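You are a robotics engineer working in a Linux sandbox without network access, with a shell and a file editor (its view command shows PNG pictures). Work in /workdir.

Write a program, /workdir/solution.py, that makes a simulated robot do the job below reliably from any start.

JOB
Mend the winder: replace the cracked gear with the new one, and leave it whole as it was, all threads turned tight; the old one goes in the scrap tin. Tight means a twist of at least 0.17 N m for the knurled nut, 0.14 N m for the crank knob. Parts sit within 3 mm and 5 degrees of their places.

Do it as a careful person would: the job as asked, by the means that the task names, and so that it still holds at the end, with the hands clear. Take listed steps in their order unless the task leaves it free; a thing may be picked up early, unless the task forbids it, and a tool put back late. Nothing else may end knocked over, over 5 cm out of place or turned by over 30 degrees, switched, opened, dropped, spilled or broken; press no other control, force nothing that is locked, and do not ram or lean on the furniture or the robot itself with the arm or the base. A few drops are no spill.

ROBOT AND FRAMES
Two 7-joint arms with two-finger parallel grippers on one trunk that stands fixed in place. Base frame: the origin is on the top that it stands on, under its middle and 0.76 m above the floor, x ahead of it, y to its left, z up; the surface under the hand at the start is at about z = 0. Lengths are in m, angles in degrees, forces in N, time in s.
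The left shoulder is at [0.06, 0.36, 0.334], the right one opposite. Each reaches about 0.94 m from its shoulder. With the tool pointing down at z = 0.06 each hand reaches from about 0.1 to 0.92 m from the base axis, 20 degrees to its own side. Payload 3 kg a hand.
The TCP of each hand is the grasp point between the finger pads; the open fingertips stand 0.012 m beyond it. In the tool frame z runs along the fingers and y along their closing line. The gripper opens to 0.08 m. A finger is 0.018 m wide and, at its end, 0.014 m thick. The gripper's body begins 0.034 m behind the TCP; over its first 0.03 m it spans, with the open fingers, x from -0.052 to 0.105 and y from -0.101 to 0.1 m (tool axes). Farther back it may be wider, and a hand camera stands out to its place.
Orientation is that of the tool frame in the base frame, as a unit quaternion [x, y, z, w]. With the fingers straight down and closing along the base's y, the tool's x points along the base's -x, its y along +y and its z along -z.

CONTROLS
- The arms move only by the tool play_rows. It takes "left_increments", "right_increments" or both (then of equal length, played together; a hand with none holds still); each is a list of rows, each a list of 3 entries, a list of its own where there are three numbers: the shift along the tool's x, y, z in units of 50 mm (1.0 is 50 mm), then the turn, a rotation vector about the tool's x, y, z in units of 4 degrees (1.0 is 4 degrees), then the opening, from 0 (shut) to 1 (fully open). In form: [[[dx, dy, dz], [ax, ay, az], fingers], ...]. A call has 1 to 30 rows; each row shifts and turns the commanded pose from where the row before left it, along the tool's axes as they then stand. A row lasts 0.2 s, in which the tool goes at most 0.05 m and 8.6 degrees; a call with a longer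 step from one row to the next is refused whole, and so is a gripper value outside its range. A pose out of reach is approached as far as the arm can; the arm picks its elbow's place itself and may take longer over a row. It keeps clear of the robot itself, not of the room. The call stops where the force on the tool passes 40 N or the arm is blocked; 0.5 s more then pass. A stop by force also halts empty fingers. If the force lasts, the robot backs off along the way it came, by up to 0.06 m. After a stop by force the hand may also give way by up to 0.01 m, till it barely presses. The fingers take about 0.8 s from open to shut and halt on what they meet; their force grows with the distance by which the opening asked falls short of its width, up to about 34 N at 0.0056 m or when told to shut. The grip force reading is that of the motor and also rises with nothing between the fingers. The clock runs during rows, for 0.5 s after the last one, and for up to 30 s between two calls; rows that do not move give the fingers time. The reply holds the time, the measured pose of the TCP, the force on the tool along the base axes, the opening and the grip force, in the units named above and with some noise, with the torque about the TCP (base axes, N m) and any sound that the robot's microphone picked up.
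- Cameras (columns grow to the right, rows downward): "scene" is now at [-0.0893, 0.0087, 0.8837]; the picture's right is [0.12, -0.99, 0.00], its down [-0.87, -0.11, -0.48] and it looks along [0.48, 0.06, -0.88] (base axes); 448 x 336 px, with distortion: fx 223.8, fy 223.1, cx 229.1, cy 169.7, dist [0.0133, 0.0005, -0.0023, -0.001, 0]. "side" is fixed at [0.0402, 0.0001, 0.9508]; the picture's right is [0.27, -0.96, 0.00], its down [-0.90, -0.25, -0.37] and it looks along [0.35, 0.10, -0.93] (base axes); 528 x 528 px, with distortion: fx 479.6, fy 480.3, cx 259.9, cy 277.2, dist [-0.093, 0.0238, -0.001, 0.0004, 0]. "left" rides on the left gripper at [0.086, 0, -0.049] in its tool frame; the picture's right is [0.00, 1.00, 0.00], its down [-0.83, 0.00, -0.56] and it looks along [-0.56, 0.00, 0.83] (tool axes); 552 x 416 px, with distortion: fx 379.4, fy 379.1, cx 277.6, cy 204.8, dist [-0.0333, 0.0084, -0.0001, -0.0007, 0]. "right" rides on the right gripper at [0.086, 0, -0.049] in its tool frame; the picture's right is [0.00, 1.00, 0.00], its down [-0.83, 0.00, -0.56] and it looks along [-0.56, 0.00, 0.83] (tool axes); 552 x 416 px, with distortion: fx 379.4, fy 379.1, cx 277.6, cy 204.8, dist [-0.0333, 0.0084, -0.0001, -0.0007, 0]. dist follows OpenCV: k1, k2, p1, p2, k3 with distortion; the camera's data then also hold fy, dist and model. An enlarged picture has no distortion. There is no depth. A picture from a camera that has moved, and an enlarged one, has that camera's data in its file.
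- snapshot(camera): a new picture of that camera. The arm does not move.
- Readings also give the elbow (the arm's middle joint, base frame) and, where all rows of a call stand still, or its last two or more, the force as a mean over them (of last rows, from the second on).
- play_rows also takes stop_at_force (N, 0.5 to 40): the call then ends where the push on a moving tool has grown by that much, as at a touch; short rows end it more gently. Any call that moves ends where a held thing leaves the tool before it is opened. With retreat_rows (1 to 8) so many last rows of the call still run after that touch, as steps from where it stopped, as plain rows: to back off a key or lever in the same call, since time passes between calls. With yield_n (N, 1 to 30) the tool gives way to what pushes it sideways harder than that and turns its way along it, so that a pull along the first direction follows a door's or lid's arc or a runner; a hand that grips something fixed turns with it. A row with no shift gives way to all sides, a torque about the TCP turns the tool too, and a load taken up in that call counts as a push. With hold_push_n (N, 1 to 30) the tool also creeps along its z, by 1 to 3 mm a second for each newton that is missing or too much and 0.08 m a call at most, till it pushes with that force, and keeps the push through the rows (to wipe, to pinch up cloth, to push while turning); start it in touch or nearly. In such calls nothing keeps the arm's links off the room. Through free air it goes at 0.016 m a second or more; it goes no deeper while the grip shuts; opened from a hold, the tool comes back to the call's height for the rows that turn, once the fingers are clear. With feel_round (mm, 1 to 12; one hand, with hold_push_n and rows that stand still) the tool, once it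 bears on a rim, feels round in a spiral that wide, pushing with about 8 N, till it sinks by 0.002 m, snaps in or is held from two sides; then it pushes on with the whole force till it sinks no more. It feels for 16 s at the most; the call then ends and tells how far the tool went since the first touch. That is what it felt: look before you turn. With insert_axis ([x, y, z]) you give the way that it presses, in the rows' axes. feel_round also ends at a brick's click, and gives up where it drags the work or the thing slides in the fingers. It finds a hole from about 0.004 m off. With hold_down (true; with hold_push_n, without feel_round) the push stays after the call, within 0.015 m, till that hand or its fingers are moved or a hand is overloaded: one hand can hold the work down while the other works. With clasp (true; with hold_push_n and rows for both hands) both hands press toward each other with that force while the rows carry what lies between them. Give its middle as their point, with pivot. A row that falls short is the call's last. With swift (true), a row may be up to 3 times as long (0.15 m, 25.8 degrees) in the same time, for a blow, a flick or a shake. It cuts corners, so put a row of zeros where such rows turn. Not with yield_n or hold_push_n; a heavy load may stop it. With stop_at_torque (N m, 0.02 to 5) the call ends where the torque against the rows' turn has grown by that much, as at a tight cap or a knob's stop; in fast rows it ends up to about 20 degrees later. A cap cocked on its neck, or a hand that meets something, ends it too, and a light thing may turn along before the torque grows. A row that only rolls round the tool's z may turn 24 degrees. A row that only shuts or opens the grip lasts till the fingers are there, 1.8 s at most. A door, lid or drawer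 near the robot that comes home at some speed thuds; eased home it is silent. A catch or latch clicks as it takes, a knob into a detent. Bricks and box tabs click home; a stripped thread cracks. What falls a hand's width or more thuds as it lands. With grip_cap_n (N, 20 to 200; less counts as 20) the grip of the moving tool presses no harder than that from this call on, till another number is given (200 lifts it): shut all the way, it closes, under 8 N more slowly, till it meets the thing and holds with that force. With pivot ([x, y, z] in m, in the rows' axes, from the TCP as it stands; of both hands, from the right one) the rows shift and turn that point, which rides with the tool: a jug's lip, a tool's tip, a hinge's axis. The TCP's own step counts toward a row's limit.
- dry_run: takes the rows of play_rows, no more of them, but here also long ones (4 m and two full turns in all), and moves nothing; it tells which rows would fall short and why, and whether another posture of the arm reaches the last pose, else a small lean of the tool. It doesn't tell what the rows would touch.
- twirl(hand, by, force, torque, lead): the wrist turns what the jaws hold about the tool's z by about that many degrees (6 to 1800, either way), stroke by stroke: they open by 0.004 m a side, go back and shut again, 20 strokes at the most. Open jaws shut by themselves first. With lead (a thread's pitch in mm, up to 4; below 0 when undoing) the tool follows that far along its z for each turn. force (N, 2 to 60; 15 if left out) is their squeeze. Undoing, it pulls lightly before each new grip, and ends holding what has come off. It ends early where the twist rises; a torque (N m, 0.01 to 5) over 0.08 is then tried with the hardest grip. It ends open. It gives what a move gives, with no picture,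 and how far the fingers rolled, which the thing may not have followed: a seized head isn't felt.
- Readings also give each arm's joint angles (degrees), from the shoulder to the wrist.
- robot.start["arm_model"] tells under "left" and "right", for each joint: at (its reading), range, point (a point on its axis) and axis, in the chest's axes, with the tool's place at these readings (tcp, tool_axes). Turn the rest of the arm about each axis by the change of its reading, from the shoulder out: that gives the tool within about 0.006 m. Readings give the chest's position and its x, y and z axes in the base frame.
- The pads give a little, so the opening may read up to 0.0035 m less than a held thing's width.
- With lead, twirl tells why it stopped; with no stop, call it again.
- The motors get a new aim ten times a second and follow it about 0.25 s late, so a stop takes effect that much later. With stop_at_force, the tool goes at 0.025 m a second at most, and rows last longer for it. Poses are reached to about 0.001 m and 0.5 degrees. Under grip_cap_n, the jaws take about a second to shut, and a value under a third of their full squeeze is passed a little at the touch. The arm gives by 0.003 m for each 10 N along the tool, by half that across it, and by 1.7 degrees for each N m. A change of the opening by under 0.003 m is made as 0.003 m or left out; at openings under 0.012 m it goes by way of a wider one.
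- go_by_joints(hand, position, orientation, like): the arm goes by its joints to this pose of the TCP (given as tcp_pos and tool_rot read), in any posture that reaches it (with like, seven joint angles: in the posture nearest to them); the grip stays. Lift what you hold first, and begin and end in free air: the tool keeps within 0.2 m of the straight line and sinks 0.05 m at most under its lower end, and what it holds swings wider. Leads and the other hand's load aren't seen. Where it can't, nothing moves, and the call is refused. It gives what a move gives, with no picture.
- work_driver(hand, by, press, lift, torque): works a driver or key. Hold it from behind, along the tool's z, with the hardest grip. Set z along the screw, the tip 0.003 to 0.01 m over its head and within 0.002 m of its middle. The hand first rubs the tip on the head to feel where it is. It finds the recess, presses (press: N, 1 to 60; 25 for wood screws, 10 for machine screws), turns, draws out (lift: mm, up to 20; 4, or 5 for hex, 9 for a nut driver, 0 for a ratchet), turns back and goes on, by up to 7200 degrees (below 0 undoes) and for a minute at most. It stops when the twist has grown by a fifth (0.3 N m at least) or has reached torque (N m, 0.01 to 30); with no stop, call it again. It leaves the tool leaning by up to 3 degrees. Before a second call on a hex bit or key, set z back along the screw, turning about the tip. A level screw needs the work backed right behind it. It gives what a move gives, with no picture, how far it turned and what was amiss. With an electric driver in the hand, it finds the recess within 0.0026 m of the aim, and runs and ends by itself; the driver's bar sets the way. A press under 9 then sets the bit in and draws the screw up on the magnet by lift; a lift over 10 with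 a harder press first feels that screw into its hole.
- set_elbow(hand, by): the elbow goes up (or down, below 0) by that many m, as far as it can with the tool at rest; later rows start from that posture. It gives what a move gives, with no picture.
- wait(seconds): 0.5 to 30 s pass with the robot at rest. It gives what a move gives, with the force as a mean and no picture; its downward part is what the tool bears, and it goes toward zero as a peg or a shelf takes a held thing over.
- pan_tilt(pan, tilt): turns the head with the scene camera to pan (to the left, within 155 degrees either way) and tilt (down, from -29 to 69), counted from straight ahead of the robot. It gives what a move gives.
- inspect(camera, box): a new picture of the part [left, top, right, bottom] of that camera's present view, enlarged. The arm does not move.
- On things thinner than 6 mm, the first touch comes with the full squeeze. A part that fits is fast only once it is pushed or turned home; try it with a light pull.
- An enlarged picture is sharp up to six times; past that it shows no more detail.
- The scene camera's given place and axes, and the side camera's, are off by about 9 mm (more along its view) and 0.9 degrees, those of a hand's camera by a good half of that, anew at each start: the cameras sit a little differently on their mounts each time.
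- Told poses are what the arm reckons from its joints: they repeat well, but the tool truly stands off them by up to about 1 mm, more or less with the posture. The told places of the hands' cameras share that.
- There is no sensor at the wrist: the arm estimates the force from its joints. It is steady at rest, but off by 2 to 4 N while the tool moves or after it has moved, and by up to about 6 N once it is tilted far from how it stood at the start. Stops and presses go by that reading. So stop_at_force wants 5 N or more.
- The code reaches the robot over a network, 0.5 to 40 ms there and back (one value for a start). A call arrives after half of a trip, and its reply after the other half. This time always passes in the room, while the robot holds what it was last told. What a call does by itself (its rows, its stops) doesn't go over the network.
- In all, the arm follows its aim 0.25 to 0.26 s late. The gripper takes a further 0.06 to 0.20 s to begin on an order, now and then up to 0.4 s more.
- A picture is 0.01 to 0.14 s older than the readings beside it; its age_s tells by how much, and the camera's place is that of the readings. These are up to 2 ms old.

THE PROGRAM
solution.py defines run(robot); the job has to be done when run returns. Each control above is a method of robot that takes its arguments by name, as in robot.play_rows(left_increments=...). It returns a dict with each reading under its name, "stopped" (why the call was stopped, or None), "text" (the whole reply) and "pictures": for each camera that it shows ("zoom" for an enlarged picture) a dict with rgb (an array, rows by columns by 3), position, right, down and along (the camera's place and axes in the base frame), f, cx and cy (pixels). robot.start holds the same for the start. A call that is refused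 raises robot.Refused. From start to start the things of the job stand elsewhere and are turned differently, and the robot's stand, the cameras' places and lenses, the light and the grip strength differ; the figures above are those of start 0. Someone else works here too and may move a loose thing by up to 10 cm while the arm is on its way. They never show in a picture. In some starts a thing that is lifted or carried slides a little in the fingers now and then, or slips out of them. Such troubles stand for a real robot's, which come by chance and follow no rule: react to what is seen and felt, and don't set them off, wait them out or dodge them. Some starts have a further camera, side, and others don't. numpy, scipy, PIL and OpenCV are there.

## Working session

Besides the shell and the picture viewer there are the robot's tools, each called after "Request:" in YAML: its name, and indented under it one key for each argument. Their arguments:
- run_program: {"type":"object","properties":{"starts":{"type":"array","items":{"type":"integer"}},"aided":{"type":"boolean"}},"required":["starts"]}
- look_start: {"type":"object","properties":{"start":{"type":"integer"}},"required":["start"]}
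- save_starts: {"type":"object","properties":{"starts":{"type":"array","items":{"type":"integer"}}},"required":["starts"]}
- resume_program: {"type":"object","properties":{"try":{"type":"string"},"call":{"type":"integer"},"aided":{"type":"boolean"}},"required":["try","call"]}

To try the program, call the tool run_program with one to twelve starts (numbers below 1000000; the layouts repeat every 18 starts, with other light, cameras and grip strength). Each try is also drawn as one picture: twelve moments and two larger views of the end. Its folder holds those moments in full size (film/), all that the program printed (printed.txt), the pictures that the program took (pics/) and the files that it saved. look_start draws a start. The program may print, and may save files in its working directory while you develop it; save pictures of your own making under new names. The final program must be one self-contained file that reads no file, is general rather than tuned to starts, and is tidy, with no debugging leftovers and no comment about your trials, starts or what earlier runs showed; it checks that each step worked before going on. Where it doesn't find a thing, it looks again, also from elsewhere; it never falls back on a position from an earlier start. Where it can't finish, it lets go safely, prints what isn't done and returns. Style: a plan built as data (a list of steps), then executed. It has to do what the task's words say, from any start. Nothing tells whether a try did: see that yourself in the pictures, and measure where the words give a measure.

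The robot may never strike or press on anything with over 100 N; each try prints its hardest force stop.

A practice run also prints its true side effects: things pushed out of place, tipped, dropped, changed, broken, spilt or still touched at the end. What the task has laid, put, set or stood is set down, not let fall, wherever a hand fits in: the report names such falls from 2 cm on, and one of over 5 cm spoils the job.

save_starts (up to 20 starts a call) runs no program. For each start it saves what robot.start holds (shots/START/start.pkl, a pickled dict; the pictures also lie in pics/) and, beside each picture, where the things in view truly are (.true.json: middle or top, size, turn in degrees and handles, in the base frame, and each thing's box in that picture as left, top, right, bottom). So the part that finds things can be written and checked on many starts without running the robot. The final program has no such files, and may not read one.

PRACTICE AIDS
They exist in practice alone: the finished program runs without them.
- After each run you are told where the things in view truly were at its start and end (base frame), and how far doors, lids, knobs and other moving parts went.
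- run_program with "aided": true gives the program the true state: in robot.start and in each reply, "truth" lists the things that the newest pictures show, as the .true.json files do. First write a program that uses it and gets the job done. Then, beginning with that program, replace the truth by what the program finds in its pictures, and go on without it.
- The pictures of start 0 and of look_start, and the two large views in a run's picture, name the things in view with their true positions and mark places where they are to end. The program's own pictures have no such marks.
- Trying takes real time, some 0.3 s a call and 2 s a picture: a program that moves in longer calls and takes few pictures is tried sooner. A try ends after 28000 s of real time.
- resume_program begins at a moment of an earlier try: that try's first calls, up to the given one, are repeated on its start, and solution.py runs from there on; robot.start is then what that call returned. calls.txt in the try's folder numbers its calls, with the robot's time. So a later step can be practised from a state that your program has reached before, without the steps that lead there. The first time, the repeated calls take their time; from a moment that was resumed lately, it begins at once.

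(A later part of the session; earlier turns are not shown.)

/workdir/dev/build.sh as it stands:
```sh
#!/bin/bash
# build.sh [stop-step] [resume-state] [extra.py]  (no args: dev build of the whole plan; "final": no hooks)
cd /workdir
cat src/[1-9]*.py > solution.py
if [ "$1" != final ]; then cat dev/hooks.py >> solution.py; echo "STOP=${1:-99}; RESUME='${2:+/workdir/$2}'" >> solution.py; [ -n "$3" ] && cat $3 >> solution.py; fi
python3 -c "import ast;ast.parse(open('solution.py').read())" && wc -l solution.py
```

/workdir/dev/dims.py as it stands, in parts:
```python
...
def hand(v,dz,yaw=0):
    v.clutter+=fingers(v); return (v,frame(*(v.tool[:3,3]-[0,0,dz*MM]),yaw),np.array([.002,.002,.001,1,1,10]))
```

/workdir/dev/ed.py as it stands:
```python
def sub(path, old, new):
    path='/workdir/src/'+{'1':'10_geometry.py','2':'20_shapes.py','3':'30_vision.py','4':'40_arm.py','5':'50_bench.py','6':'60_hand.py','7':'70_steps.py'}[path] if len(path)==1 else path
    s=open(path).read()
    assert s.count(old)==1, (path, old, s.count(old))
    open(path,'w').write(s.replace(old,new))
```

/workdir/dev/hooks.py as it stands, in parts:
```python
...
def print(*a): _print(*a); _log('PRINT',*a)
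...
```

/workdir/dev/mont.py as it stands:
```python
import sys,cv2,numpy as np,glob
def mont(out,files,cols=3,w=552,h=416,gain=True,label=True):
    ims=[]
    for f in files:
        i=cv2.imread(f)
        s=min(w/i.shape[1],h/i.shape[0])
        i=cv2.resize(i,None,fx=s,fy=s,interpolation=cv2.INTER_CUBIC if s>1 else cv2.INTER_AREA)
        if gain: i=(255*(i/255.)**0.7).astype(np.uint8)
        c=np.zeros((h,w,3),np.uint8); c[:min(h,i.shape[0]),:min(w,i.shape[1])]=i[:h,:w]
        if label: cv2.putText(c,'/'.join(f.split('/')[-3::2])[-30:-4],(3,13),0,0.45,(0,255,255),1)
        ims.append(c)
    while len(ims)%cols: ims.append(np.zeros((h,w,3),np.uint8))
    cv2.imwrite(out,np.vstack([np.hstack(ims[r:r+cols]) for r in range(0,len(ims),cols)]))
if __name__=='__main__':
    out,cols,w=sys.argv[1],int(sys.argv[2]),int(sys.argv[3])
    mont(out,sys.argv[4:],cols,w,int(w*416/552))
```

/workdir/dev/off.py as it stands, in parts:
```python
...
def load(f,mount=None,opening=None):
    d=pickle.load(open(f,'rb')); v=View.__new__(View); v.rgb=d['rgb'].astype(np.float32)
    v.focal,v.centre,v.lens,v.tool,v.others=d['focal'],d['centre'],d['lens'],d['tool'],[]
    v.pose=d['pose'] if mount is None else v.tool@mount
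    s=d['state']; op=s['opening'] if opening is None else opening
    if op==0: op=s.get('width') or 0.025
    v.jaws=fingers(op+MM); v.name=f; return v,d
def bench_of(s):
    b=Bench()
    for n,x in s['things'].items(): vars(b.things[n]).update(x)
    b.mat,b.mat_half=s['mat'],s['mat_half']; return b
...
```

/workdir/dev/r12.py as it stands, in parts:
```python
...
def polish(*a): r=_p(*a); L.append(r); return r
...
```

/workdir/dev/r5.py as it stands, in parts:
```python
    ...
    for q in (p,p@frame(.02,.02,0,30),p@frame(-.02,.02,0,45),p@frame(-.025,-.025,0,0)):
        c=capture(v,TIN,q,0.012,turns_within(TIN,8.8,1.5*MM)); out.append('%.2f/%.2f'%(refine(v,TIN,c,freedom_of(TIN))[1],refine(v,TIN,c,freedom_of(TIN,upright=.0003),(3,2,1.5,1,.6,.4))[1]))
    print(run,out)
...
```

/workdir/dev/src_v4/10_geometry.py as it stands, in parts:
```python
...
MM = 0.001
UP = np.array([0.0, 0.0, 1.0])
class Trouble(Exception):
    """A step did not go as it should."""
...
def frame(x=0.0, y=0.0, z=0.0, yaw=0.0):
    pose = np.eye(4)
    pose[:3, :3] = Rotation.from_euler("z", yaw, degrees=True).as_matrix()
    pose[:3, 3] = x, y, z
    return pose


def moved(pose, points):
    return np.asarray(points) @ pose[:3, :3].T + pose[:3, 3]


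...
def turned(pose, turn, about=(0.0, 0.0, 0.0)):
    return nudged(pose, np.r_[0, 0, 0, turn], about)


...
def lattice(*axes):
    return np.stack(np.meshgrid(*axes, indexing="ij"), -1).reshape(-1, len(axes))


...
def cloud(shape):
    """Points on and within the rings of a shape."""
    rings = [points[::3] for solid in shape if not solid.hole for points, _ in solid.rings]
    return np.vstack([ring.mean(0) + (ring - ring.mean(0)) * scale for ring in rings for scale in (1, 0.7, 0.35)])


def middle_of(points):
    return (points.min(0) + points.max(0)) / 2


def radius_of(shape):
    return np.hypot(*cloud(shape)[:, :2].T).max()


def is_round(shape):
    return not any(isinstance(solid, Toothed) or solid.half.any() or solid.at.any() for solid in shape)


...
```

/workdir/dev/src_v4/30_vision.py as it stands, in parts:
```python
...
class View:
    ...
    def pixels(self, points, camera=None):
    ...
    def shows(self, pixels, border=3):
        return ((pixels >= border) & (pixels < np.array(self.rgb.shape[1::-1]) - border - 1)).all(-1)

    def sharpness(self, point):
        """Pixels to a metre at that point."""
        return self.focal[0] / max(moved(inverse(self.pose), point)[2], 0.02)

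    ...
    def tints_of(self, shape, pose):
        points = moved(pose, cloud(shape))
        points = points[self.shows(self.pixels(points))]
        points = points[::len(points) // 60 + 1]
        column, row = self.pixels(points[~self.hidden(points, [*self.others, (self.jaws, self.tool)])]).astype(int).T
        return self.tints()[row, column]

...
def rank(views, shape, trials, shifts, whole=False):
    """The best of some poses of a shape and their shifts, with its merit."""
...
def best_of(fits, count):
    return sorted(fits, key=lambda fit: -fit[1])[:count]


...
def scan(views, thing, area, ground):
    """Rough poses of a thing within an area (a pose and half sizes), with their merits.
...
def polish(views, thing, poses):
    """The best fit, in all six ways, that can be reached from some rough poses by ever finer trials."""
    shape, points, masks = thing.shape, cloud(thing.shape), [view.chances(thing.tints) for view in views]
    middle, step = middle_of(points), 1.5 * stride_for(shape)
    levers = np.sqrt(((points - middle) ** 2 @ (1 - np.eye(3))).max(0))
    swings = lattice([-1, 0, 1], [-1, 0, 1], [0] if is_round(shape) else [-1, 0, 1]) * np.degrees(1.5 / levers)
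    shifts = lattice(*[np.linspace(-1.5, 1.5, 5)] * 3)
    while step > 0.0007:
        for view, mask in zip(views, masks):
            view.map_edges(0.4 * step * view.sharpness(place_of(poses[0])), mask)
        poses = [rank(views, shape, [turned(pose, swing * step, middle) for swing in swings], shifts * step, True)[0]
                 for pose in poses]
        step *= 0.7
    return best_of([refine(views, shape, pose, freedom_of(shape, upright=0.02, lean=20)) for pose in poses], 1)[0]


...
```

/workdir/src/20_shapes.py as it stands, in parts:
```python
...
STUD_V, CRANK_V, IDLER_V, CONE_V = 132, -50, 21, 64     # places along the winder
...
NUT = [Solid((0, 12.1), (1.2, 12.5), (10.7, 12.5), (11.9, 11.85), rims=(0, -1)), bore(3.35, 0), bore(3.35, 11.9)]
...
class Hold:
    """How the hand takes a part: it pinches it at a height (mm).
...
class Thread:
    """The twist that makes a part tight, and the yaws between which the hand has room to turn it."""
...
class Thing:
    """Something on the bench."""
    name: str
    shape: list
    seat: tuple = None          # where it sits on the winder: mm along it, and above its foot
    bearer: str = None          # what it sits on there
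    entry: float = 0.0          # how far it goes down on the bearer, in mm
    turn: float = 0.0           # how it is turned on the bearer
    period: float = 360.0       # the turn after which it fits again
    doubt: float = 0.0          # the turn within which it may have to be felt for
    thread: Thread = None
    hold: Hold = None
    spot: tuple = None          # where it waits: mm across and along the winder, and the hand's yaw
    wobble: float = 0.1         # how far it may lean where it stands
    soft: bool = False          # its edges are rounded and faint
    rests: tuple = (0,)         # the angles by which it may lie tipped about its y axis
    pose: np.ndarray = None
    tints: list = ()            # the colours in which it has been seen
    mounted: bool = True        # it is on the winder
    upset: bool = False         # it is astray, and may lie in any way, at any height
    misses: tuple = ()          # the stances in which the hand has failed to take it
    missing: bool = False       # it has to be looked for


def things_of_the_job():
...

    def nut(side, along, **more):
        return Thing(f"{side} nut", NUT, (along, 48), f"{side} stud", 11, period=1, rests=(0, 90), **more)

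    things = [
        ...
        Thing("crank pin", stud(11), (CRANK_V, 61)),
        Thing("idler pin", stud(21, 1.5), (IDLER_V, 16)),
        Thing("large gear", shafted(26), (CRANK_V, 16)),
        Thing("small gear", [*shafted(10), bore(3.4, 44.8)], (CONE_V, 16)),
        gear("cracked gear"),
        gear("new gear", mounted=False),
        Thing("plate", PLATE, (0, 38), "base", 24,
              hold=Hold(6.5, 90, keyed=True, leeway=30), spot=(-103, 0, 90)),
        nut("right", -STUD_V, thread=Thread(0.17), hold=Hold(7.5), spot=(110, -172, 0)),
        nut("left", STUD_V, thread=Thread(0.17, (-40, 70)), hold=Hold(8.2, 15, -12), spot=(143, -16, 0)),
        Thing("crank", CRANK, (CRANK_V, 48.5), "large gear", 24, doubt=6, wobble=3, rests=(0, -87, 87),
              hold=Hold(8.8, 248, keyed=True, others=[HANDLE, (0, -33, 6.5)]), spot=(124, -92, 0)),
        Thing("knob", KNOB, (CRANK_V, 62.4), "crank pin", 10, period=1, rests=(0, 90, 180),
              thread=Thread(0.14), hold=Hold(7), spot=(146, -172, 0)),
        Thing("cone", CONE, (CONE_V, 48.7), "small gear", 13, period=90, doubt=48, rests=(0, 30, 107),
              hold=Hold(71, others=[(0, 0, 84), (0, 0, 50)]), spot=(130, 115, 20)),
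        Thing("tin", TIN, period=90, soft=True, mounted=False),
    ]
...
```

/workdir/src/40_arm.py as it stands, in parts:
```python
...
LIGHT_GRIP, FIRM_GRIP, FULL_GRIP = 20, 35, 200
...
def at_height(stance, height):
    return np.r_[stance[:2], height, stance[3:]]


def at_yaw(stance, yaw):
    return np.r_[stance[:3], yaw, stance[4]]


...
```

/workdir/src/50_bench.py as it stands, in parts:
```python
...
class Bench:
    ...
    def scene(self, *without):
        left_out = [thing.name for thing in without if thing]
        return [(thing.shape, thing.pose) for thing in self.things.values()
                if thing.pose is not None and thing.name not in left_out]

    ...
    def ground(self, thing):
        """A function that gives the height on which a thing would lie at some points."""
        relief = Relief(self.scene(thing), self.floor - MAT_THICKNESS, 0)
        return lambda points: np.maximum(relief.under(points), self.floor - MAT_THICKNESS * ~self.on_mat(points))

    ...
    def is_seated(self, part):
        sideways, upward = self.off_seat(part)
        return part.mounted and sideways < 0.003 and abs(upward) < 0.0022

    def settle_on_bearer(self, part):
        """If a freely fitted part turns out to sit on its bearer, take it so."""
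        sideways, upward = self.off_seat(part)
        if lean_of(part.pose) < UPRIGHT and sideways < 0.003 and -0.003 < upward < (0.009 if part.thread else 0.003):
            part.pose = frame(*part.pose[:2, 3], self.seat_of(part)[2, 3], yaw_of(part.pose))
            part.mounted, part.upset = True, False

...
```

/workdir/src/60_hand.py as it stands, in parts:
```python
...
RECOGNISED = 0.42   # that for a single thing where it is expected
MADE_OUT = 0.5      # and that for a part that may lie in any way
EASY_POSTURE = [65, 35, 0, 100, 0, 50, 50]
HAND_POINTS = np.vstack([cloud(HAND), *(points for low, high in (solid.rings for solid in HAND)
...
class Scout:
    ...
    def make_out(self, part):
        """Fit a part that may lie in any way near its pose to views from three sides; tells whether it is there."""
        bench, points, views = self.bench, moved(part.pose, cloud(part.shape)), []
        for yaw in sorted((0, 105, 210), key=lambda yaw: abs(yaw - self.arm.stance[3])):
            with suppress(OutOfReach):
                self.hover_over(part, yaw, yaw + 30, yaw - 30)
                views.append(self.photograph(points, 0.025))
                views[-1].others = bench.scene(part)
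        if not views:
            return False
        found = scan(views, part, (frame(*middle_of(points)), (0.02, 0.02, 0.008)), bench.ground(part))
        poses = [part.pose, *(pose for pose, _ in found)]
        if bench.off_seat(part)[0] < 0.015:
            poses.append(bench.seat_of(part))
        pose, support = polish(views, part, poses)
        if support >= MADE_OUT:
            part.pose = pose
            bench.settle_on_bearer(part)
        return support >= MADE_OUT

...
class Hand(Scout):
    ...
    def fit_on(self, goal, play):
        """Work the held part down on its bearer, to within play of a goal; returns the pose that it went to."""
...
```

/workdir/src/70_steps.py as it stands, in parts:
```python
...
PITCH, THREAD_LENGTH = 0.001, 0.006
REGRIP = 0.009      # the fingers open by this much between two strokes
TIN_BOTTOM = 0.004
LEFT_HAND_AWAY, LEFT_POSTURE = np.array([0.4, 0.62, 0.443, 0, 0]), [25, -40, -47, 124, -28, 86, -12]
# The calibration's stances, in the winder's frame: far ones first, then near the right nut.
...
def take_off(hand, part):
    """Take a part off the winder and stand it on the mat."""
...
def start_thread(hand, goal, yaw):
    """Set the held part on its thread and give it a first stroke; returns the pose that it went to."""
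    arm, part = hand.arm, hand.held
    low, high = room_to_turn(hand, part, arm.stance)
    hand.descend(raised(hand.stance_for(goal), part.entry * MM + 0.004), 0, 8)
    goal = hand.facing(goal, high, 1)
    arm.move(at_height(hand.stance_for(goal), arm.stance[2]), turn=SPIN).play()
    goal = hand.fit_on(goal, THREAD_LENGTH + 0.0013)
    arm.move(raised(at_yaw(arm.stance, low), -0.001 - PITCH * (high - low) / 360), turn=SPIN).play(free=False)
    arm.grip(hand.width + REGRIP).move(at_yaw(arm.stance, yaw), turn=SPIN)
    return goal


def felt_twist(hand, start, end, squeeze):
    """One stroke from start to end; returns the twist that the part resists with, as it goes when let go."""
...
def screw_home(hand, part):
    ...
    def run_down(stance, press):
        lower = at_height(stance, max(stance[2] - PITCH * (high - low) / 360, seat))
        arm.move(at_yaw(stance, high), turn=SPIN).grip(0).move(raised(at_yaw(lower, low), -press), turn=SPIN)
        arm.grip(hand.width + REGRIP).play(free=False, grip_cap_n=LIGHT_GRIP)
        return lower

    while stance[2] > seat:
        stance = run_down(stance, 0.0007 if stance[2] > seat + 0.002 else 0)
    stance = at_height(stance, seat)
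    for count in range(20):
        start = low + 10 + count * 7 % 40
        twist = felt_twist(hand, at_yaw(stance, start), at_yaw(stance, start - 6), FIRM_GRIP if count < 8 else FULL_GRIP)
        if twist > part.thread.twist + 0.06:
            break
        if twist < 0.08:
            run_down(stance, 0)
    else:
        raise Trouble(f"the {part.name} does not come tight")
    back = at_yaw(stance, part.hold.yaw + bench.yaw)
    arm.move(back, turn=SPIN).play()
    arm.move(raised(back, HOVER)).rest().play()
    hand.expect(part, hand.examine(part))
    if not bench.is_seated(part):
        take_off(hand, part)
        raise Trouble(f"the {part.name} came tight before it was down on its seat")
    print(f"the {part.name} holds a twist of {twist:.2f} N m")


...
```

```bash
cd /workdir; wc -l /tmp/mo_031.txt; pgrep -f r12.py; for r in 102 108 109; do echo == $r; grep -n -B3 -A3 "PRINT.*: " runs/032_start$r/log.txt | grep -v " dry: " | sed -E "s/^[0-9]+.\[ *[0-9]+ +([0-9]+) (c[0-9]+)\] */\2 /; s/ +/ /g" | cut -c1-190; done
```

```text
348 /tmp/mo_031.txt
== 102
c435 081_small_gear OK sup [0.83, 0.77] [353.5 144. 24. ] y-0.2 l0.0 d [ 0.5 -0.2 -0.1] y-0.4 l0.0 base d [ 0.1 0.9 -0.1] y-0.0 2.6s
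c438 play 10 at [485.8 195.1 139.4 20.4 0.2] e [-0.3 -0. 0.4 0.2 0.2] F [ 0.4 -1.9 0.4] Mz -0.01 op 0.0477 0.0 J [ 67. -18. 24.]
c439 082_cone NOT SEEN sup [0.1] [486. 195.1 8. ] y19.8 l0.0 d [ 0. -0. 0.] y0.0 l0.0 base d [0. 0. 0.] y0.0 0.9s
c439 PRINT put on cone: the cone is not to be seen where it should be
c440 play 13 {'stop_at_force': 15} at [485.7 194.7 199.3 20.4 0.2] e [-0.4 -0.4 0.3 0.2 0.2] F [ 0.4 -2.7 0.8] Mz 0.01 op 0.0556 0.0 J [ 68. -19. 25.]
c442 play 5 at [486.4 195.6 162.8 -0. -0.1] e [ 0.4 0.4 -0.7 -0. -0.1] F [ 0.4 -2.3 -0.1] Mz 0.16 op 0.0797 0.1 J [ 70. -21. 44.]
c445 play 16 at [485.6 195.2 163.6 105. -0.1] e [-0.4 0.1 0.1 -0. -0.1] F [-0.5 -1.5 -0.8] Mz 0.12 op 0.0797 0.1 J [ 56. -4. -54.]
== 108
c270 play 3 {'stop_at_force': 15} at [495.6 165.1 30.7 -0.4 -12.1] e [-0.3 -0.4 0.2 -0.3 -0.1] F [ 0. 0. -2.] Mz -0.22 op 0.0235 41.8 J [ 63. -12. 58.]
c272 TXT ['stopped in row 9 (right hand): the held thing left the tool; the commanded pose is now the measured one']
c272 play 30 at [496. 165.9 141.9 -0.4 -12.1] e [ 141.3 -146.8 54.6 -14.9 0.1] F [0.8 0.7 0. ] Mz -0.03 op 0.0 32.8 J [ 64. -13. 57.]
c272 PRINT put on left nut: stopped in row 9 (right hand): the held thing left the tool; the commanded pose is now the measured one
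c273 play 3 at [496.1 166. 141.7 -0.4 -12.1] e [ 0.1 0.1 -0.2 0. 0. ] F [0.9 0.9 0.3] Mz -0.04 op 0.0 32.4 J [ 64. -13. 57.]
c274 play 13 {'stop_at_force': 15} at [495.5 165.9 201.8 -0.4 -12.2] e [-0.5 -0. -0.1 -0. -0.1] F [ 0.1 1.6 -0.2] Mz -0.16 op 0.008 0.2 J [ 64. -13. 56.]
c276 play 8 at [496.1 166. 80. -0.2 -0.1] e [ 0.2 0.1 -0.2 -0.2 -0.1] F [-0.4 1.2 0.8] Mz -0.01 op 0.08 0.0 J [55. -6. 47.]
== 109
c217 044_new_gear OK sup [0.95] [244.9 -70.1 8.3] y-0.3 l0.0 d [-0.1 0.1 0. ] y-0.0 l0.0 base d [0. 0. 0.] y0.0 2.5s
c219 play 15 {'stop_at_force': 8} at [245.3 -69.7 26.5 89.8 0.2] e [ 0.4 0.4 -0.3 0.1 0.2] F [-1.4 2.6 4.1] Mz 0.18 op 0.0308 0.1 J [ 56. 1. -29.]
c220 play 1 {'grip_cap_n': 200} at [245.3 -69.7 26.5 89.8 0.2] e [ 0.4 0.4 -0.3 0.1 0.2] F [-1.3 2.6 4.1] Mz 0.18 op 0.0 29.5 J [ 56. 1. -29.]
c220 PRINT put on new gear: the fingers did not shut on the new gear
c221 play 13 {'stop_at_force': 15} at [245. -70.4 86.4 89.8 0.2] e [ 0.1 -0.3 -0.4 0.1 0.2] F [-0.5 2.5 0. ] Mz 0.23 op 0.0081 0.1 J [ 53. 5. -32.]
c224 play 14 at [306.5 202.6 103.8 89.8 -0.3] e [ 0.4 0.5 0.9 0.1 -0.3] F [-1.1 3.1 0.5] Mz 0.1 op 0.0797 0.1 J [ 62. 4. -21.]
c225 045_idler_pin OK sup [0.93, 0.91] [305.3 201.5 24.4] y-0.3 l0.0 d [-0.9 -0.6 0. ] y0.0 l0.0 base d [-1. -0.6 0. ] y0.0 1.0s
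c228 play 14 at [244.6 -70. 86.9 89.8 -0.1] e [-0.3 0.1 0.1 0.1 -0.1] F [1.4 1.9 0.3] Mz 0.14 op 0.0313 0.0 J [ 53. 5. -32.]
c229 046_new_gear NOT SEEN sup [0.13] [244.9 -70.1 8.3] y-0.3 l0.0 d [0. 0. 0.] y-0.0 l0.0 base d [0. 0. 0.] y-0.0 1.5s
c229 PRINT put on new gear: the new gear is not to be seen where it should be
c230 play 13 {'stop_at_force': 15} at [244.6 -70.5 146.9 89.8 -0.1] e [-0.3 -0.4 0.1 0.1 -0.1] F [0.6 0.9 1. ] Mz 0.32 op 0.0394 0.1 J [ 56. 1. -33.]
c232 play 5 at [245.1 -70.1 88.9 104.8 0.2] e [ 0.2 -0. 0.1 -0.2 0.2] F [ 1.4 2. -0.2] Mz 0.14 op 0.0794 0.1 J [ 58. -0. -47.]
c235 play 16 at [245.1 -70. 88.6 -0.1 0. ] e [ 0.2 0.1 -0.2 -0.1 0. ] F [-0.7 2.3 -0.1] Mz 0.23 op 0.0794 0.1 J [53. 5. 57.]
```

```bash
cd /workdir; grep -hE "_(left|right)_nut .*TRUE" runs/0[23]*/log.txt | grep -oE " t[0-9A-Za-z]+ " | sort | uniq -c | sort -k1,1nr | head -12; grep -lE "_(left|right)_nut .*TRUE.* t1[5-8][0-9] " runs/0[23]*/log.txt; echo knob;  grep -lE "_knob .*TRUE.* t1[5-8][0-9] " runs/0[23]*/log.txt; python3 dev/mont.py v/a.png 3 552 runs/032_start103/{030_left_nut,031_hand_left_nut,033_left_nut,059_left_nut,062_left_nut,061_hand_left_nut}.jpg; python3 - <<'E'
exec(open('/workdir/dev/off.py').read())
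ims=[]
for f in ('032_start103/030_left_nut','032_start103/033_left_nut','032_start103/059_left_nut','032_start103/062_left_nut'):
    v,d=load('/workdir/runs/'+f+'.pkl'); c=v.pixels(d['fits'][-1][1][0][:3,3]+[0,0,0.006]).astype(int); r=int(v.sharpness(d['fits'][-1][1][0][:3,3])*0.02)
    im=(255*(v.rgb[max(c[1]-r,0):c[1]+r,max(c[0]-r,0):c[0]+r,::-1]/255)**0.7).astype(np.uint8); ims.append(cv2.resize(im,(380,380),interpolation=cv2.INTER_CUBIC))
cv2.imwrite('/workdir/v/b.png',np.hstack(ims))
E
```

```text
    597  t0 
    252  turn 
     42  t33 
     24  t1 
     21  t180 
     17  t90 
      1  t177 
      1  t2 
runs/023_start2/log.txt
runs/030_start2/log.txt
knob
```

View /workdir/v/b.png

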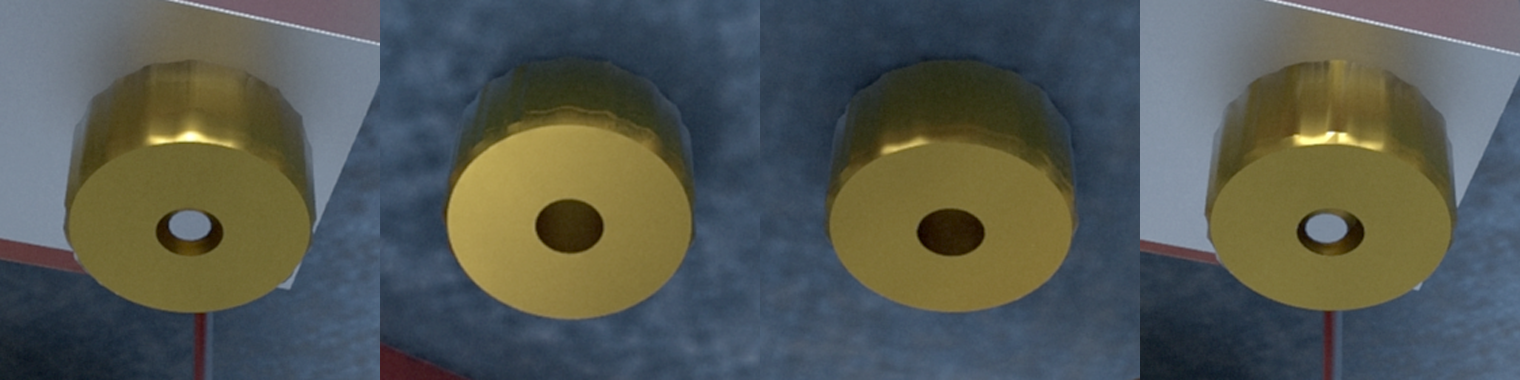

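```bash
cd /workdir; grep -n "STEP 14 " runs/032_start103/log.txt; sed -n 294,299p runs/032_start103/calls.txt | cut -c1-120; cp solution.py dev/sol_032.py; cat > solution.py <<'E'
def run(robot):
    for cam in ("right","scene"):
        r=robot.snapshot(camera=cam)
        for t in r["truth"]:
            if "nut" in t["name"] or "knob" in t["name"]: print(cam,t)
E
```

```text
252:[1245  553 c296] === STEP 14 put on left nut
294 551.2 s play_rows
295 552.9 s play_rows
296 552.9 s inspect
297 554.3 s dry_run
298 554.4 s dry_run
299 557.5 s play_rows
```

Request:
resume_program:
  try: "032_start103"
  call: 296
  aided: true

```text
start 103: the program ran to its end; ended at 553 s after 2 calls; force stops 0; side effects: none; picture: runs/033_start103/film.png
truly, at the start (base frame, m): large gear middle [0.355, 0.03, 0.047], turned -90.0 degrees; new gear middle [0.295, -0.17, 0.018], turned -90.0 degrees; bridge plate middle [0.355, 0.08, 0.051], turned -90.0 degrees; crank middle [0.355, 0.005, 0.081], turned -90.0 degrees; winding cone middle [0.355, 0.144, 0.105], turned -90.0 degrees; knurled nut middle [0.355, 0.212, 0.062], turned -90.0 degrees; knurled nut middle [0.355, -0.052, 0.062], turned -90.0 degrees; crank knob middle [0.355, 0.03, 0.08], turned -90.0 degrees; cracked gear middle [0.355, 0.101, 0.034], turned -90.0 degrees; scrap tin top [0.445, -0.195, 0.012], turned -90.0 degrees; adapter plug middle [0.827, -0.275, 0.279], turned -90.0 degrees; adapter cord middle [0.829, -0.271, 0.23]; bottle cap middle [0.659, 0.455, 0.185], turned -78.0 degrees; string loop middle [0.848, -0.117, 0.439]; aerial cable end middle [0.831, 0.117, 0.363]; winder leaflet middle [0.657, 0.056, 0.133], turned -90.0 degrees
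truly, at the end (base frame, m): large gear middle [0.355, 0.03, 0.047], turned -89.0 degrees; small gear middle [0.355, 0.144, 0.047], turned -89.0 degrees; new gear middle [0.355, 0.102, 0.034], turned -94.0 degrees; bridge plate middle [0.356, 0.08, 0.051], turned -90.0 degrees; crank middle [0.502, -0.003, 0.032], turned 22.0 degrees; winding cone middle [0.485, 0.195, 0.056], turned -70.0 degrees; knurled nut middle [0.489, 0.064, 0.014], turned -97.0 degrees; knurled nut middle [0.463, -0.092, 0.014], turned -102.0 degrees; crank knob middle [0.501, -0.092, 0.018], turned -101.0 degrees; cracked gear middle [0.446, -0.195, 0.022], turned -90.0 degrees; scrap tin top [0.445, -0.195, 0.012], turned -90.0 degrees; winder base middle [0.355, 0.08, 0.068], turned -90.0 degrees; work board middle [0.375, 0.08, 0.004], turned -90.0 degrees; winder leaflet middle [0.657, 0.056, 0.133], turned -90.0 degrees; scrap tin middle [0.445, -0.195, 0.019], turned -90.0 degrees; bottle cap middle [0.659, 0.455, 0.185], turned -78.0 degrees
truly, parts that move: adapter switch slides from 0 (shut) to 2 (open) mm: -0 at the start, -0 to -0 on the way, -0 at the end
right {'name': 'knurled nut', 'centre': [0.489, 0.064, 0.014], 'size': [0.025, 0.025, 0.012], 'yaw': -97.0, 'tilt': 180, 'foot_top_z': [0.008, 0.02]}
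right {'name': 'knurled nut', 'centre': [0.463, -0.092, 0.014], 'size': [0.025, 0.025, 0.012], 'yaw': -102.0, 'tilt': 0, 'foot_top_z': [0.008, 0.02]}
right {'name': 'crank knob', 'centre': [0.501, -0.092, 0.018], 'size': [0.025, 0.025, 0.019], 'yaw': -101.0, 'tilt': 0, 'foot_top_z': [0.008, 0.027]}
scene {'name': 'knurled nut', 'centre': [0.489, 0.064, 0.014], 'size': [0.025, 0.025, 0.012], 'yaw': -97.0, 'tilt': 180, 'foot_top_z': [0.008, 0.02]}
scene {'name': 'knurled nut', 'centre': [0.463, -0.092, 0.014], 'size': [0.025, 0.025, 0.012], 'yaw': -102.0, 'tilt': 0, 'foot_top_z': [0.008, 0.02]}
scene {'name': 'crank knob', 'centre': [0.501, -0.092, 0.018], 'size': [0.025, 0.025, 0.019], 'yaw': -101.0, 'tilt': 0, 'foot_top_z': [0.008, 0.027]}
```

```bash
cd /workdir; python3 - <<'E'
import re,collections
C=collections.Counter(); bad=[]
for l in open('/tmp/mo_031.txt'):
    m=re.match(r'(\S+) (OK|NO) sup (\S+) \(old (\S+)\) lean (\S+) true (\S+) err (\S+) was (\S+)',l)
    if not m: print(l[:100]); continue
    n,ok,sup,old,lean,true,err,was=m.groups(); err=float(err); was=float(was); lean=float(lean); true=float(true) if true!='None' else -999
    dl=abs(lean-true); 
    if 'nut' in n: dl=min(dl,abs(180-lean-true))
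    k='noTruth' if err<0 else ('good' if err<9 and dl<12 else 'WRONG') if ok=='OK' else ('MISS' if was<35 else 'absent')
    C[k]+=1
    if k in('WRONG','MISS'): bad.append((k,l.strip()))
print(C)
for k,l in sorted(bad): print(k,re.sub(r' \(old \S+\)','',l))
E
```

```text
Counter({'absent': 238, 'good': 75, 'WRONG': 33, 'MISS': 2})
MISS 031_49/040_plate NO sup 0.39 lean 80 true 19 err 33 was 34 12s
MISS 031_49/041_plate NO sup 0.34 lean 79 true 19 err 36 was 34 14s
WRONG 031_38/050_plate OK sup 0.50 lean 0 true 0 err 76 was 50 11s
WRONG 031_38/054_plate OK sup 0.53 lean 1 true 0 err 100 was 77 20s
WRONG 031_38/058_plate OK sup 0.59 lean 0 true 0 err 99 was 100 16s
WRONG 031_38/105_plate OK sup 0.97 lean 5 true 175 err 0 was 6 8s
WRONG 031_38/106_plate OK sup 0.94 lean 5 true 175 err 1 was 27 8s
WRONG 031_38/107_plate OK sup 0.87 lean 5 true 175 err 1 was 33 12s
WRONG 031_38/108_plate OK sup 0.82 lean 1 true 180 err 1 was 37 12s
WRONG 031_38/111_plate OK sup 0.96 lean 5 true 175 err 1 was 10 9s
WRONG 031_38/113_plate OK sup 0.97 lean 6 true 174 err 1 was 14 9s
WRONG 031_38/117_plate OK sup 0.93 lean 0 true 180 err 1 was 0 14s
WRONG 031_39/033_crank OK sup 0.54 lean 101 true 106 err 453 was 460 7s
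WRONG 031_39/049_crank OK sup 0.52 lean 94 true 106 err 447 was 453 7s
WRONG 031_42/100_crank OK sup 0.68 lean 112 true 112 err 13 was 14 23s
WRONG 031_48/016_cone OK sup 0.64 lean 73 true 107 err 58 was 71 13s
WRONG 031_48/018_cone OK sup 0.60 lean 73 true 107 err 58 was 59 16s
WRONG 031_48/020_cone OK sup 0.64 lean 73 true 107 err 58 was 58 18s
WRONG 031_48/022_cone OK sup 0.62 lean 73 true 107 err 58 was 59 20s
WRONG 031_48/027_cone OK sup 0.85 lean 110 true 110 err 12 was 30 17s
WRONG 031_48/029_cone OK sup 0.67 lean 110 true 110 err 11 was 11 15s
WRONG 031_48/030_cone OK sup 0.75 lean 107 true 107 err 12 was 10 15s
WRONG 031_48/034_cone OK sup 0.72 lean 110 true 110 err 11 was 18 15s
WRONG 031_48/035_cone OK sup 0.73 lean 107 true 107 err 12 was 10 14s
WRONG 031_48/039_cone OK sup 0.85 lean 94 true 94 err 9 was 20 13s
WRONG 031_48/043_cone OK sup 0.76 lean 107 true 107 err 11 was 13 14s
WRONG 031_48/047_cone OK sup 0.76 lean 107 true 107 err 11 was 15 15s
WRONG 031_48/051_cone OK sup 0.82 lean 110 true 110 err 9 was 37 16s
WRONG 031_48/055_cone OK sup 0.67 lean 110 true 110 err 10 was 26 16s
WRONG 031_49/039_plate OK sup 0.59 lean 115 true 9 err 14 was 42 12s
WRONG 031_49/069_plate OK sup 0.54 lean 101 true 18 err 69 was 38 11s
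WRONG 031_51/018_cone OK sup 0.89 lean 112 true 112 err 9 was 38 11s
WRONG 031_51/019_cone OK sup 0.76 lean 107 true 107 err 10 was 7 11s
WRONG 031_51/023_cone OK sup 0.77 lean 107 true 107 err 12 was 17 13s
WRONG 031_51/027_cone OK sup 0.83 lean 110 true 110 err 12 was 30 14s
```

```bash
cd /workdir; cp dev/sol_032.py solution.py; cat > dev/r13.py <<'E'
exec(open('/workdir/dev/off.py').read())
import re
rows=[]
for l in open('/tmp/mo_031.txt'):
    m=re.match(r'(\S+) (OK|NO) sup (\S+) \(old (\S+)\) lean (\S+) true (\S+) err (\S+) was (\S+)',l)
    n,ok,sup,old,lean,true,err,was=m.groups()
    if float(old)<0.33: continue
    r,k=n.split('/'); f='/workdir/runs/%s/%s_out0_%s.pkl'%(r.replace('_','_start'),k[:3],k[4:])
    vs=[load(x,opening=0.08) for x in sorted(glob.glob(f.replace('_out0_','_out?_')))]; d=vs[0][1]; b=bench_of(d['before']); p=b.things[k[4:].replace('_',' ')]; pose=d['fits'][-1][1][0]
    seen=[]
    for v,_ in vs:
        v.others=b.scene(p); pts=moved(pose,cloud(p.shape))
        if v.shows(v.pixels(pts)).any(): seen.append(v.tints_of(p.shape,pose))
    seen=np.vstack(seen); T=np.array(p.tints)
    if not len(T) or not len(seen): print('no tints',n); continue
    dist=np.sqrt(((seen[:,None]-T)**2).sum(2).min(1))
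    good=float(err)<15 and abs(float(old)-float(sup))<0.1
    rows.append((p.name,good,float(old),np.mean(dist<0.1),n,len(seen)))
for name in sorted({r[0] for r in rows}):
    g=sorted((round(r[3],2),r[2]) for r in rows if r[0]==name and r[1]); b=sorted((round(r[3],2),r[2]) for r in rows if r[0]==name and not r[1])[::-1]
    print(name,len(g),'good lowest share',' '.join('%.2f/%.2f'%x for x in g[:4]),'| lowest sup',sorted(x[1] for x in g)[:3],'| bad',len(b),' '.join('%.2f/%.2f'%x for x in b[:6]),'| top sup',' '.join('%.2f/%.2f'%x for x in sorted(b,key=lambda x:-x[1])[:4]))
E
python3 dev/r13.py; python3 dev/mont.py v/a.png 3 500 runs/031_start38/{117_out0_plate,117_out1_plate,058_out0_plate}.jpg runs/031_start39/033_out0_crank.jpg runs/031_start48/016_out0_cone.jpg runs/031_start49/039_out0_plate.jpg
```

```text
no tints 031_50/014_new_gear
cone 18 good lowest share 0.79/0.76 0.90/0.89 0.94/0.76 0.94/0.77 | lowest sup [0.58, 0.67, 0.67] | bad 4 0.94/0.64 0.94/0.62 0.84/0.60 0.75/0.64 | top sup 0.94/0.64 0.75/0.64 0.94/0.62 0.84/0.60
cracked gear 4 good lowest share 0.75/0.87 0.83/0.86 0.84/0.82 0.88/0.85 | lowest sup [0.82, 0.85, 0.86] | bad 0  | top sup 
crank 19 good lowest share 0.60/0.93 0.62/0.82 0.68/0.73 0.78/0.88 | lowest sup [0.63, 0.66, 0.68] | bad 3 0.14/0.44 0.12/0.54 0.07/0.52 | top sup 0.12/0.54 0.07/0.52 0.14/0.44
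knob 13 good lowest share 0.71/0.69 0.83/0.67 0.84/0.79 0.85/0.83 | lowest sup [0.61, 0.61, 0.64] | bad 8 0.97/0.50 0.90/0.35 0.58/0.36 0.44/0.33 0.11/0.35 0.08/0.35 | top sup 0.97/0.50 0.58/0.36 0.90/0.35 0.11/0.35
left nut 11 good lowest share 0.55/0.83 0.71/0.97 0.72/0.96 0.77/0.77 | lowest sup [0.71, 0.77, 0.83] | bad 0  | top sup 
new gear 6 good lowest share 0.97/0.86 0.97/0.92 0.98/0.94 0.99/0.94 | lowest sup [0.86, 0.92, 0.94] | bad 1 0.47/0.35 | top sup 0.47/0.35
plate 22 good lowest share 0.45/0.97 0.47/0.71 0.50/0.96 0.51/0.94 | lowest sup [0.59, 0.71, 0.73] | bad 24 0.94/0.35 0.92/0.41 0.91/0.35 0.90/0.36 0.85/0.59 0.81/0.53 | top sup 0.85/0.59 0.36/0.54 0.81/0.53 0.71/0.50
right nut 5 good lowest share 0.72/0.86 0.80/0.33 0.85/0.94 0.85/0.97 | lowest sup [0.33, 0.86, 0.94] | bad 0  | top sup 
```

View /workdir/v/a.png

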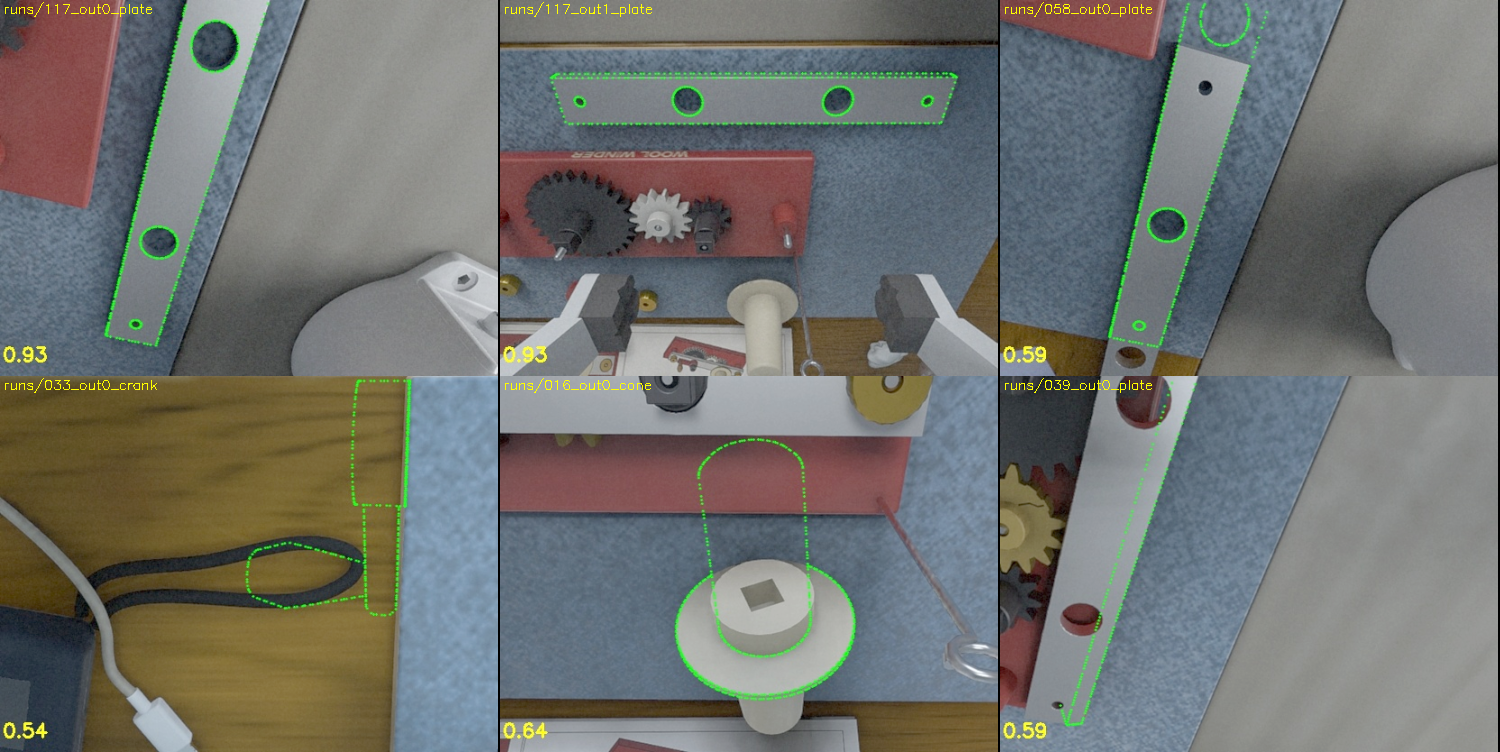

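```bash
cd /workdir; cat > /tmp/p3.py <<'E'
exec(open('/workdir/dev/ed.py').read())
sub('1','''def is_round(shape):''','''def overturned(shape, pose):
    """The pose of a shape turned upside down about its widest level."""
    points = cloud(shape)
    widest = np.hypot(*points[:, :2].T) > radius_of(shape) - 0.1 * MM
    return turned(pose, (0, 180, 0), UP * points[widest, 2].mean())


def is_round(shape):''')
sub('2','''    rests: tuple = (0,) ''','''    two_faced: bool = False     # it looks the same upside down, but works only one way up
    rests: tuple = (0,) ''')
sub('2','''        return Thing(f"{side} nut", NUT, (along, 48), f"{side} stud", 11, period=1, rests=(0, 90), **more)
''','''        return Thing(f"{side} nut", NUT, (along, 48), f"{side} stud", 11, period=1, two_faced=True, rests=(0, 90),
                     hold=Hold(*hold, others=[(0, 0, 3)]), **more)
''')
sub('2','def nut(side, along, **more):','def nut(side, along, hold, **more):')
sub('2','''nut("right", -STUD_V, thread=Thread(0.17), hold=Hold(7.5), spot''','''nut("right", -STUD_V, (7.5, 0, 0), thread=Thread(0.17), spot''')
sub('2','''nut("left", STUD_V, thread=Thread(0.17, (-40, 70)), hold=Hold(8.2, 15, -12), spot''','''nut("left", STUD_V, (8.2, 15, -12), thread=Thread(0.17, (-40, 70)), spot''')
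sub('3','''    swings = lattice([-1, 0, 1], [-1, 0, 1], [0] if is_round(shape) else [-1, 0, 1]) * np.degrees(1.5 / levers)
''','''    sides = lattice([-1, 0, 1], [-1, 0, 1], [0] if is_round(shape) else [-1, 0, 1])
''')
sub('3','''        poses = [rank(views, shape, [turned(pose, swing * step, middle) for swing in swings], shifts * step, True)[0]
''','''        swings = sides * np.minimum(np.degrees(1.5 * step / levers), 15)
        poses = [rank(views, shape, [turned(pose, swing, middle) for swing in swings], shifts * step, True)[0]
''')
sub('6','''MADE_OUT = 0.5      # and that for a part that may lie in any way
''','''MADE_OUT = 0.56     # that for a part that may lie in any way
CERTAIN = 0.75      # and that which leaves no room for a look-alike
''')
sub('6','''        found = scan(views, part, (frame(*middle_of(points)), (0.02, 0.02, 0.008)), bench.ground(part))
''','''        reach = max(0.02, 0.6 * radius_of(part.shape))
        found = best_of(scan(views, part, (frame(*middle_of(points)), (reach, reach, 0.008)), bench.ground(part)), 4)
''')
sub('6','''        if support >= MADE_OUT:
            part.pose = pose
            bench.settle_on_bearer(part)
''','''        if RECOGNISED < support < CERTAIN:
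            pose, support = best_of([(pose, support), polish(views, part, [overturned(part.shape, pose)])], 1)[0]
        if support >= MADE_OUT:
            mistaken = part.two_faced and pose[:3, 2] @ part.pose[:3, 2] < 0
            part.pose = overturned(part.shape, pose) if mistaken else pose
            bench.settle_on_bearer(part)
''')
sub('7','''    goal = hand.fit_on(goal, THREAD_LENGTH + 0.0013)
''','''    seat, goal = goal[2, 3], hand.fit_on(goal, THREAD_LENGTH + 0.0013)
    if part.two_faced and goal[2, 3] < seat + 0.002:
        hand.in_hand, hand.as_seen = (overturned(part.shape, pose) for pose in (hand.in_hand, hand.as_seen))
        part.mounted, part.upset = False, True
        raise Trouble(f"the {part.name} slides past its thread, so it has to be turned over")
''')
sub('7','''    stance = at_height(stance, seat)
    for count in range(20):
        start = low + 10 + count * 7 % 40
        twist = felt_twist(hand, at_yaw(stance, start), at_yaw(stance, start - 6), FIRM_GRIP if count < 8 else FULL_GRIP)
        if twist > part.thread.twist + 0.06:
            break
        if twist < 0.08:
            run_down(stance, 0)
    else:
        raise Trouble(f"the {part.name} does not come tight")
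    back''','''    stance, twists = at_height(stance, seat), [0, 0]
    for count in range(20):
        start, squeeze = low + 10 + count * 7 % 40, FIRM_GRIP if count < 8 else FULL_GRIP
        twists.append(felt_twist(hand, at_yaw(stance, start), at_yaw(stance, start - 6), squeeze))
        if min(twists[-2:]) > part.thread.twist + TWIST_MARGIN:
            break
        if twists[-1] < SPINNING:
            run_down(stance, 0)
    back''')
sub('7','''    if not bench.is_seated(part):
        take_off(hand, part)
        raise Trouble(f"the {part.name} came tight before it was down on its seat")
    print(f"the {part.name} holds a twist of {twist:.2f} N m")
''','''    if not bench.is_seated(part) or np.median(twists[-5:]) < SPINNING and twists[-1] < SPINNING:
        take_off(hand, part)
        raise Trouble(f"the {part.name} does not run true on its thread")
    if min(twists[-2:]) <= part.thread.twist + TWIST_MARGIN:
        raise Trouble(f"the {part.name} does not come tight")
    print(f"the {part.name} holds a twist of {twists[-1]:.2f} N m")
''')
sub('7','''TIN_BOTTOM = 0.004
''','''SPINNING = 0.08     # a part that resists with less twist (N m) than this is not down yet
TWIST_MARGIN = 0.05
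TIN_BOTTOM = 0.004
''')
sub('7','''    if not bench.is_seated(part) or np.median(twists[-5:]) < SPINNING and twists[-1] < SPINNING:''','''    if not bench.is_seated(part) or np.mean(twists[-2:]) < SPINNING:''')
E
python3 /tmp/p3.py; python3 - <<'E'
import re
a=[]
for l in open('/tmp/mo_031.txt'):
    m=re.match(r'(\S+) (OK|NO) sup (\S+) \(old (\S+)\) lean (\S+) true (\S+) err (\S+) was (\S+)',l)
    n,ok,sup,old,lean,true,err,was=m.groups(); r,k=n.split('/')
    if float(sup)>0.4 or 0<=float(was)<110: a.append('/workdir/runs/%s/%s_out0_%s.pkl'%(r.replace('_','_start'),k[:3],k[4:]))
print(len(a)); open('/tmp/l1.txt','w').write('\n'.join(a[::2])); open('/tmp/l2.txt','w').write('\n'.join(a[1::2]))
E
for i in 1 2; do nohup nice -n 19 python3 dev/r12.py /tmp/l$i.txt > /tmp/mo_b$i.txt 2>&1 & done; grep -h "TWIST" runs/032_start10[0-24-9]/log.txt | awk '{printf "%s ", $NF}'; dev/build.sh -2 runs/032_start103/state_14.pkl
```

```text
155
0.07 0.39 -0.03 -0.11 0.09 0.38 0.20 0.10 0.23 -0.02 0.23 0.30 -0.05 0.09 0.19 0.39 0.19 0.21 0.04 0.29 0.05 0.13 0.28 0.11 0.22 -0.09 0.09 -0.01 0.20 0.40 -0.03 0.22 0.31 0.20 0.19 0.23 0.28 0.07 0.28 0.10 0.15 0.20 0.06 0.37 -0.07 0.06 0.19 0.34 -0.03 0.29 0.11 0.15 0.20 0.15 0.17 0.44 -0.02 0.18 -0.03 0.17 0.16 -0.23 0.17 0.00 0.28 -0.04 0.30 0.06 0.33 -0.03 0.15 0.10 0.12 0.38 -0.06 0.07 0.11 0.18 -0.06 0.00 0.07 0.20 0.30 0.12 0.18 0.17 0.28 -0.01 0.02 -0.02 0.38 0.24 0.13 0.19 0.11 0.18 0.11 0.46 2010 solution.py
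```

Request:
resume_program:
  try: "032_start103"
  call: 296
  aided: true

```text
start 103: the program ran to its end; ended at 895 s after 456 calls; force stops 0; side effects: none; picture: runs/034_start103/film.png
truly, at the start (base frame, m): large gear middle [0.355, 0.03, 0.047], turned -90.0 degrees; new gear middle [0.295, -0.17, 0.018], turned -90.0 degrees; bridge plate middle [0.355, 0.08, 0.051], turned -90.0 degrees; crank middle [0.355, 0.005, 0.081], turned -90.0 degrees; winding cone middle [0.355, 0.144, 0.105], turned -90.0 degrees; knurled nut middle [0.355, 0.212, 0.062], turned -90.0 degrees; knurled nut middle [0.355, -0.052, 0.062], turned -90.0 degrees; crank knob middle [0.355, 0.03, 0.08], turned -90.0 degrees; cracked gear middle [0.355, 0.101, 0.034], turned -90.0 degrees; scrap tin top [0.445, -0.195, 0.012], turned -90.0 degrees; adapter plug middle [0.827, -0.275, 0.279], turned -90.0 degrees; adapter cord middle [0.829, -0.271, 0.23]; bottle cap middle [0.659, 0.455, 0.185], turned -78.0 degrees; string loop middle [0.848, -0.117, 0.439]; aerial cable end middle [0.831, 0.117, 0.363]; winder leaflet middle [0.657, 0.056, 0.133], turned -90.0 degrees
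truly, at the end (base frame, m): large gear middle [0.355, 0.03, 0.047], turned -89.0 degrees; small gear middle [0.355, 0.144, 0.047], turned -89.0 degrees; new gear middle [0.355, 0.102, 0.034], turned -94.0 degrees; bridge plate middle [0.356, 0.08, 0.051], turned -90.0 degrees; crank middle [0.468, -0.044, 0.032], turned 15.0 degrees; winding cone middle [0.485, 0.195, 0.056], turned -70.0 degrees; knurled nut middle [0.27, -0.175, 0.014], turned -87.0 degrees; knurled nut middle [0.463, -0.092, 0.014], turned -102.0 degrees; crank knob middle [0.501, -0.092, 0.018], turned -101.0 degrees; wrist strap middle [0.276, -0.33, 0.002]; winder base middle [0.355, 0.08, 0.068], turned -90.0 degrees; work board middle [0.375, 0.08, 0.004], turned -90.0 degrees; charging cable middle [0.465, -0.409, 0.014]; bottle cap middle [0.659, 0.455, 0.185], turned -78.0 degrees; insulated flask middle [0.628, -0.403, 0.061], turned -98.0 degrees; winder leaflet middle [0.657, 0.056, 0.133], turned -90.0 degrees
put on left nut: the left nut slides past its thread, so it has to be turned over
put on left nut: the hand cannot get at the left nut
put on left nut: the hand cannot get at the left nut
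put on left nut: the hand cannot get at the left nut
put on left nut: the hand cannot get at the left nut
put on left nut: the hand cannot get at the left nut
put on left nut: the hand cannot get at the left nut
put on left nut: the hand cannot get at the left nut
put on left nut: the hand cannot get at the left nut
put on left nut: the hand cannot get at the left nut
```

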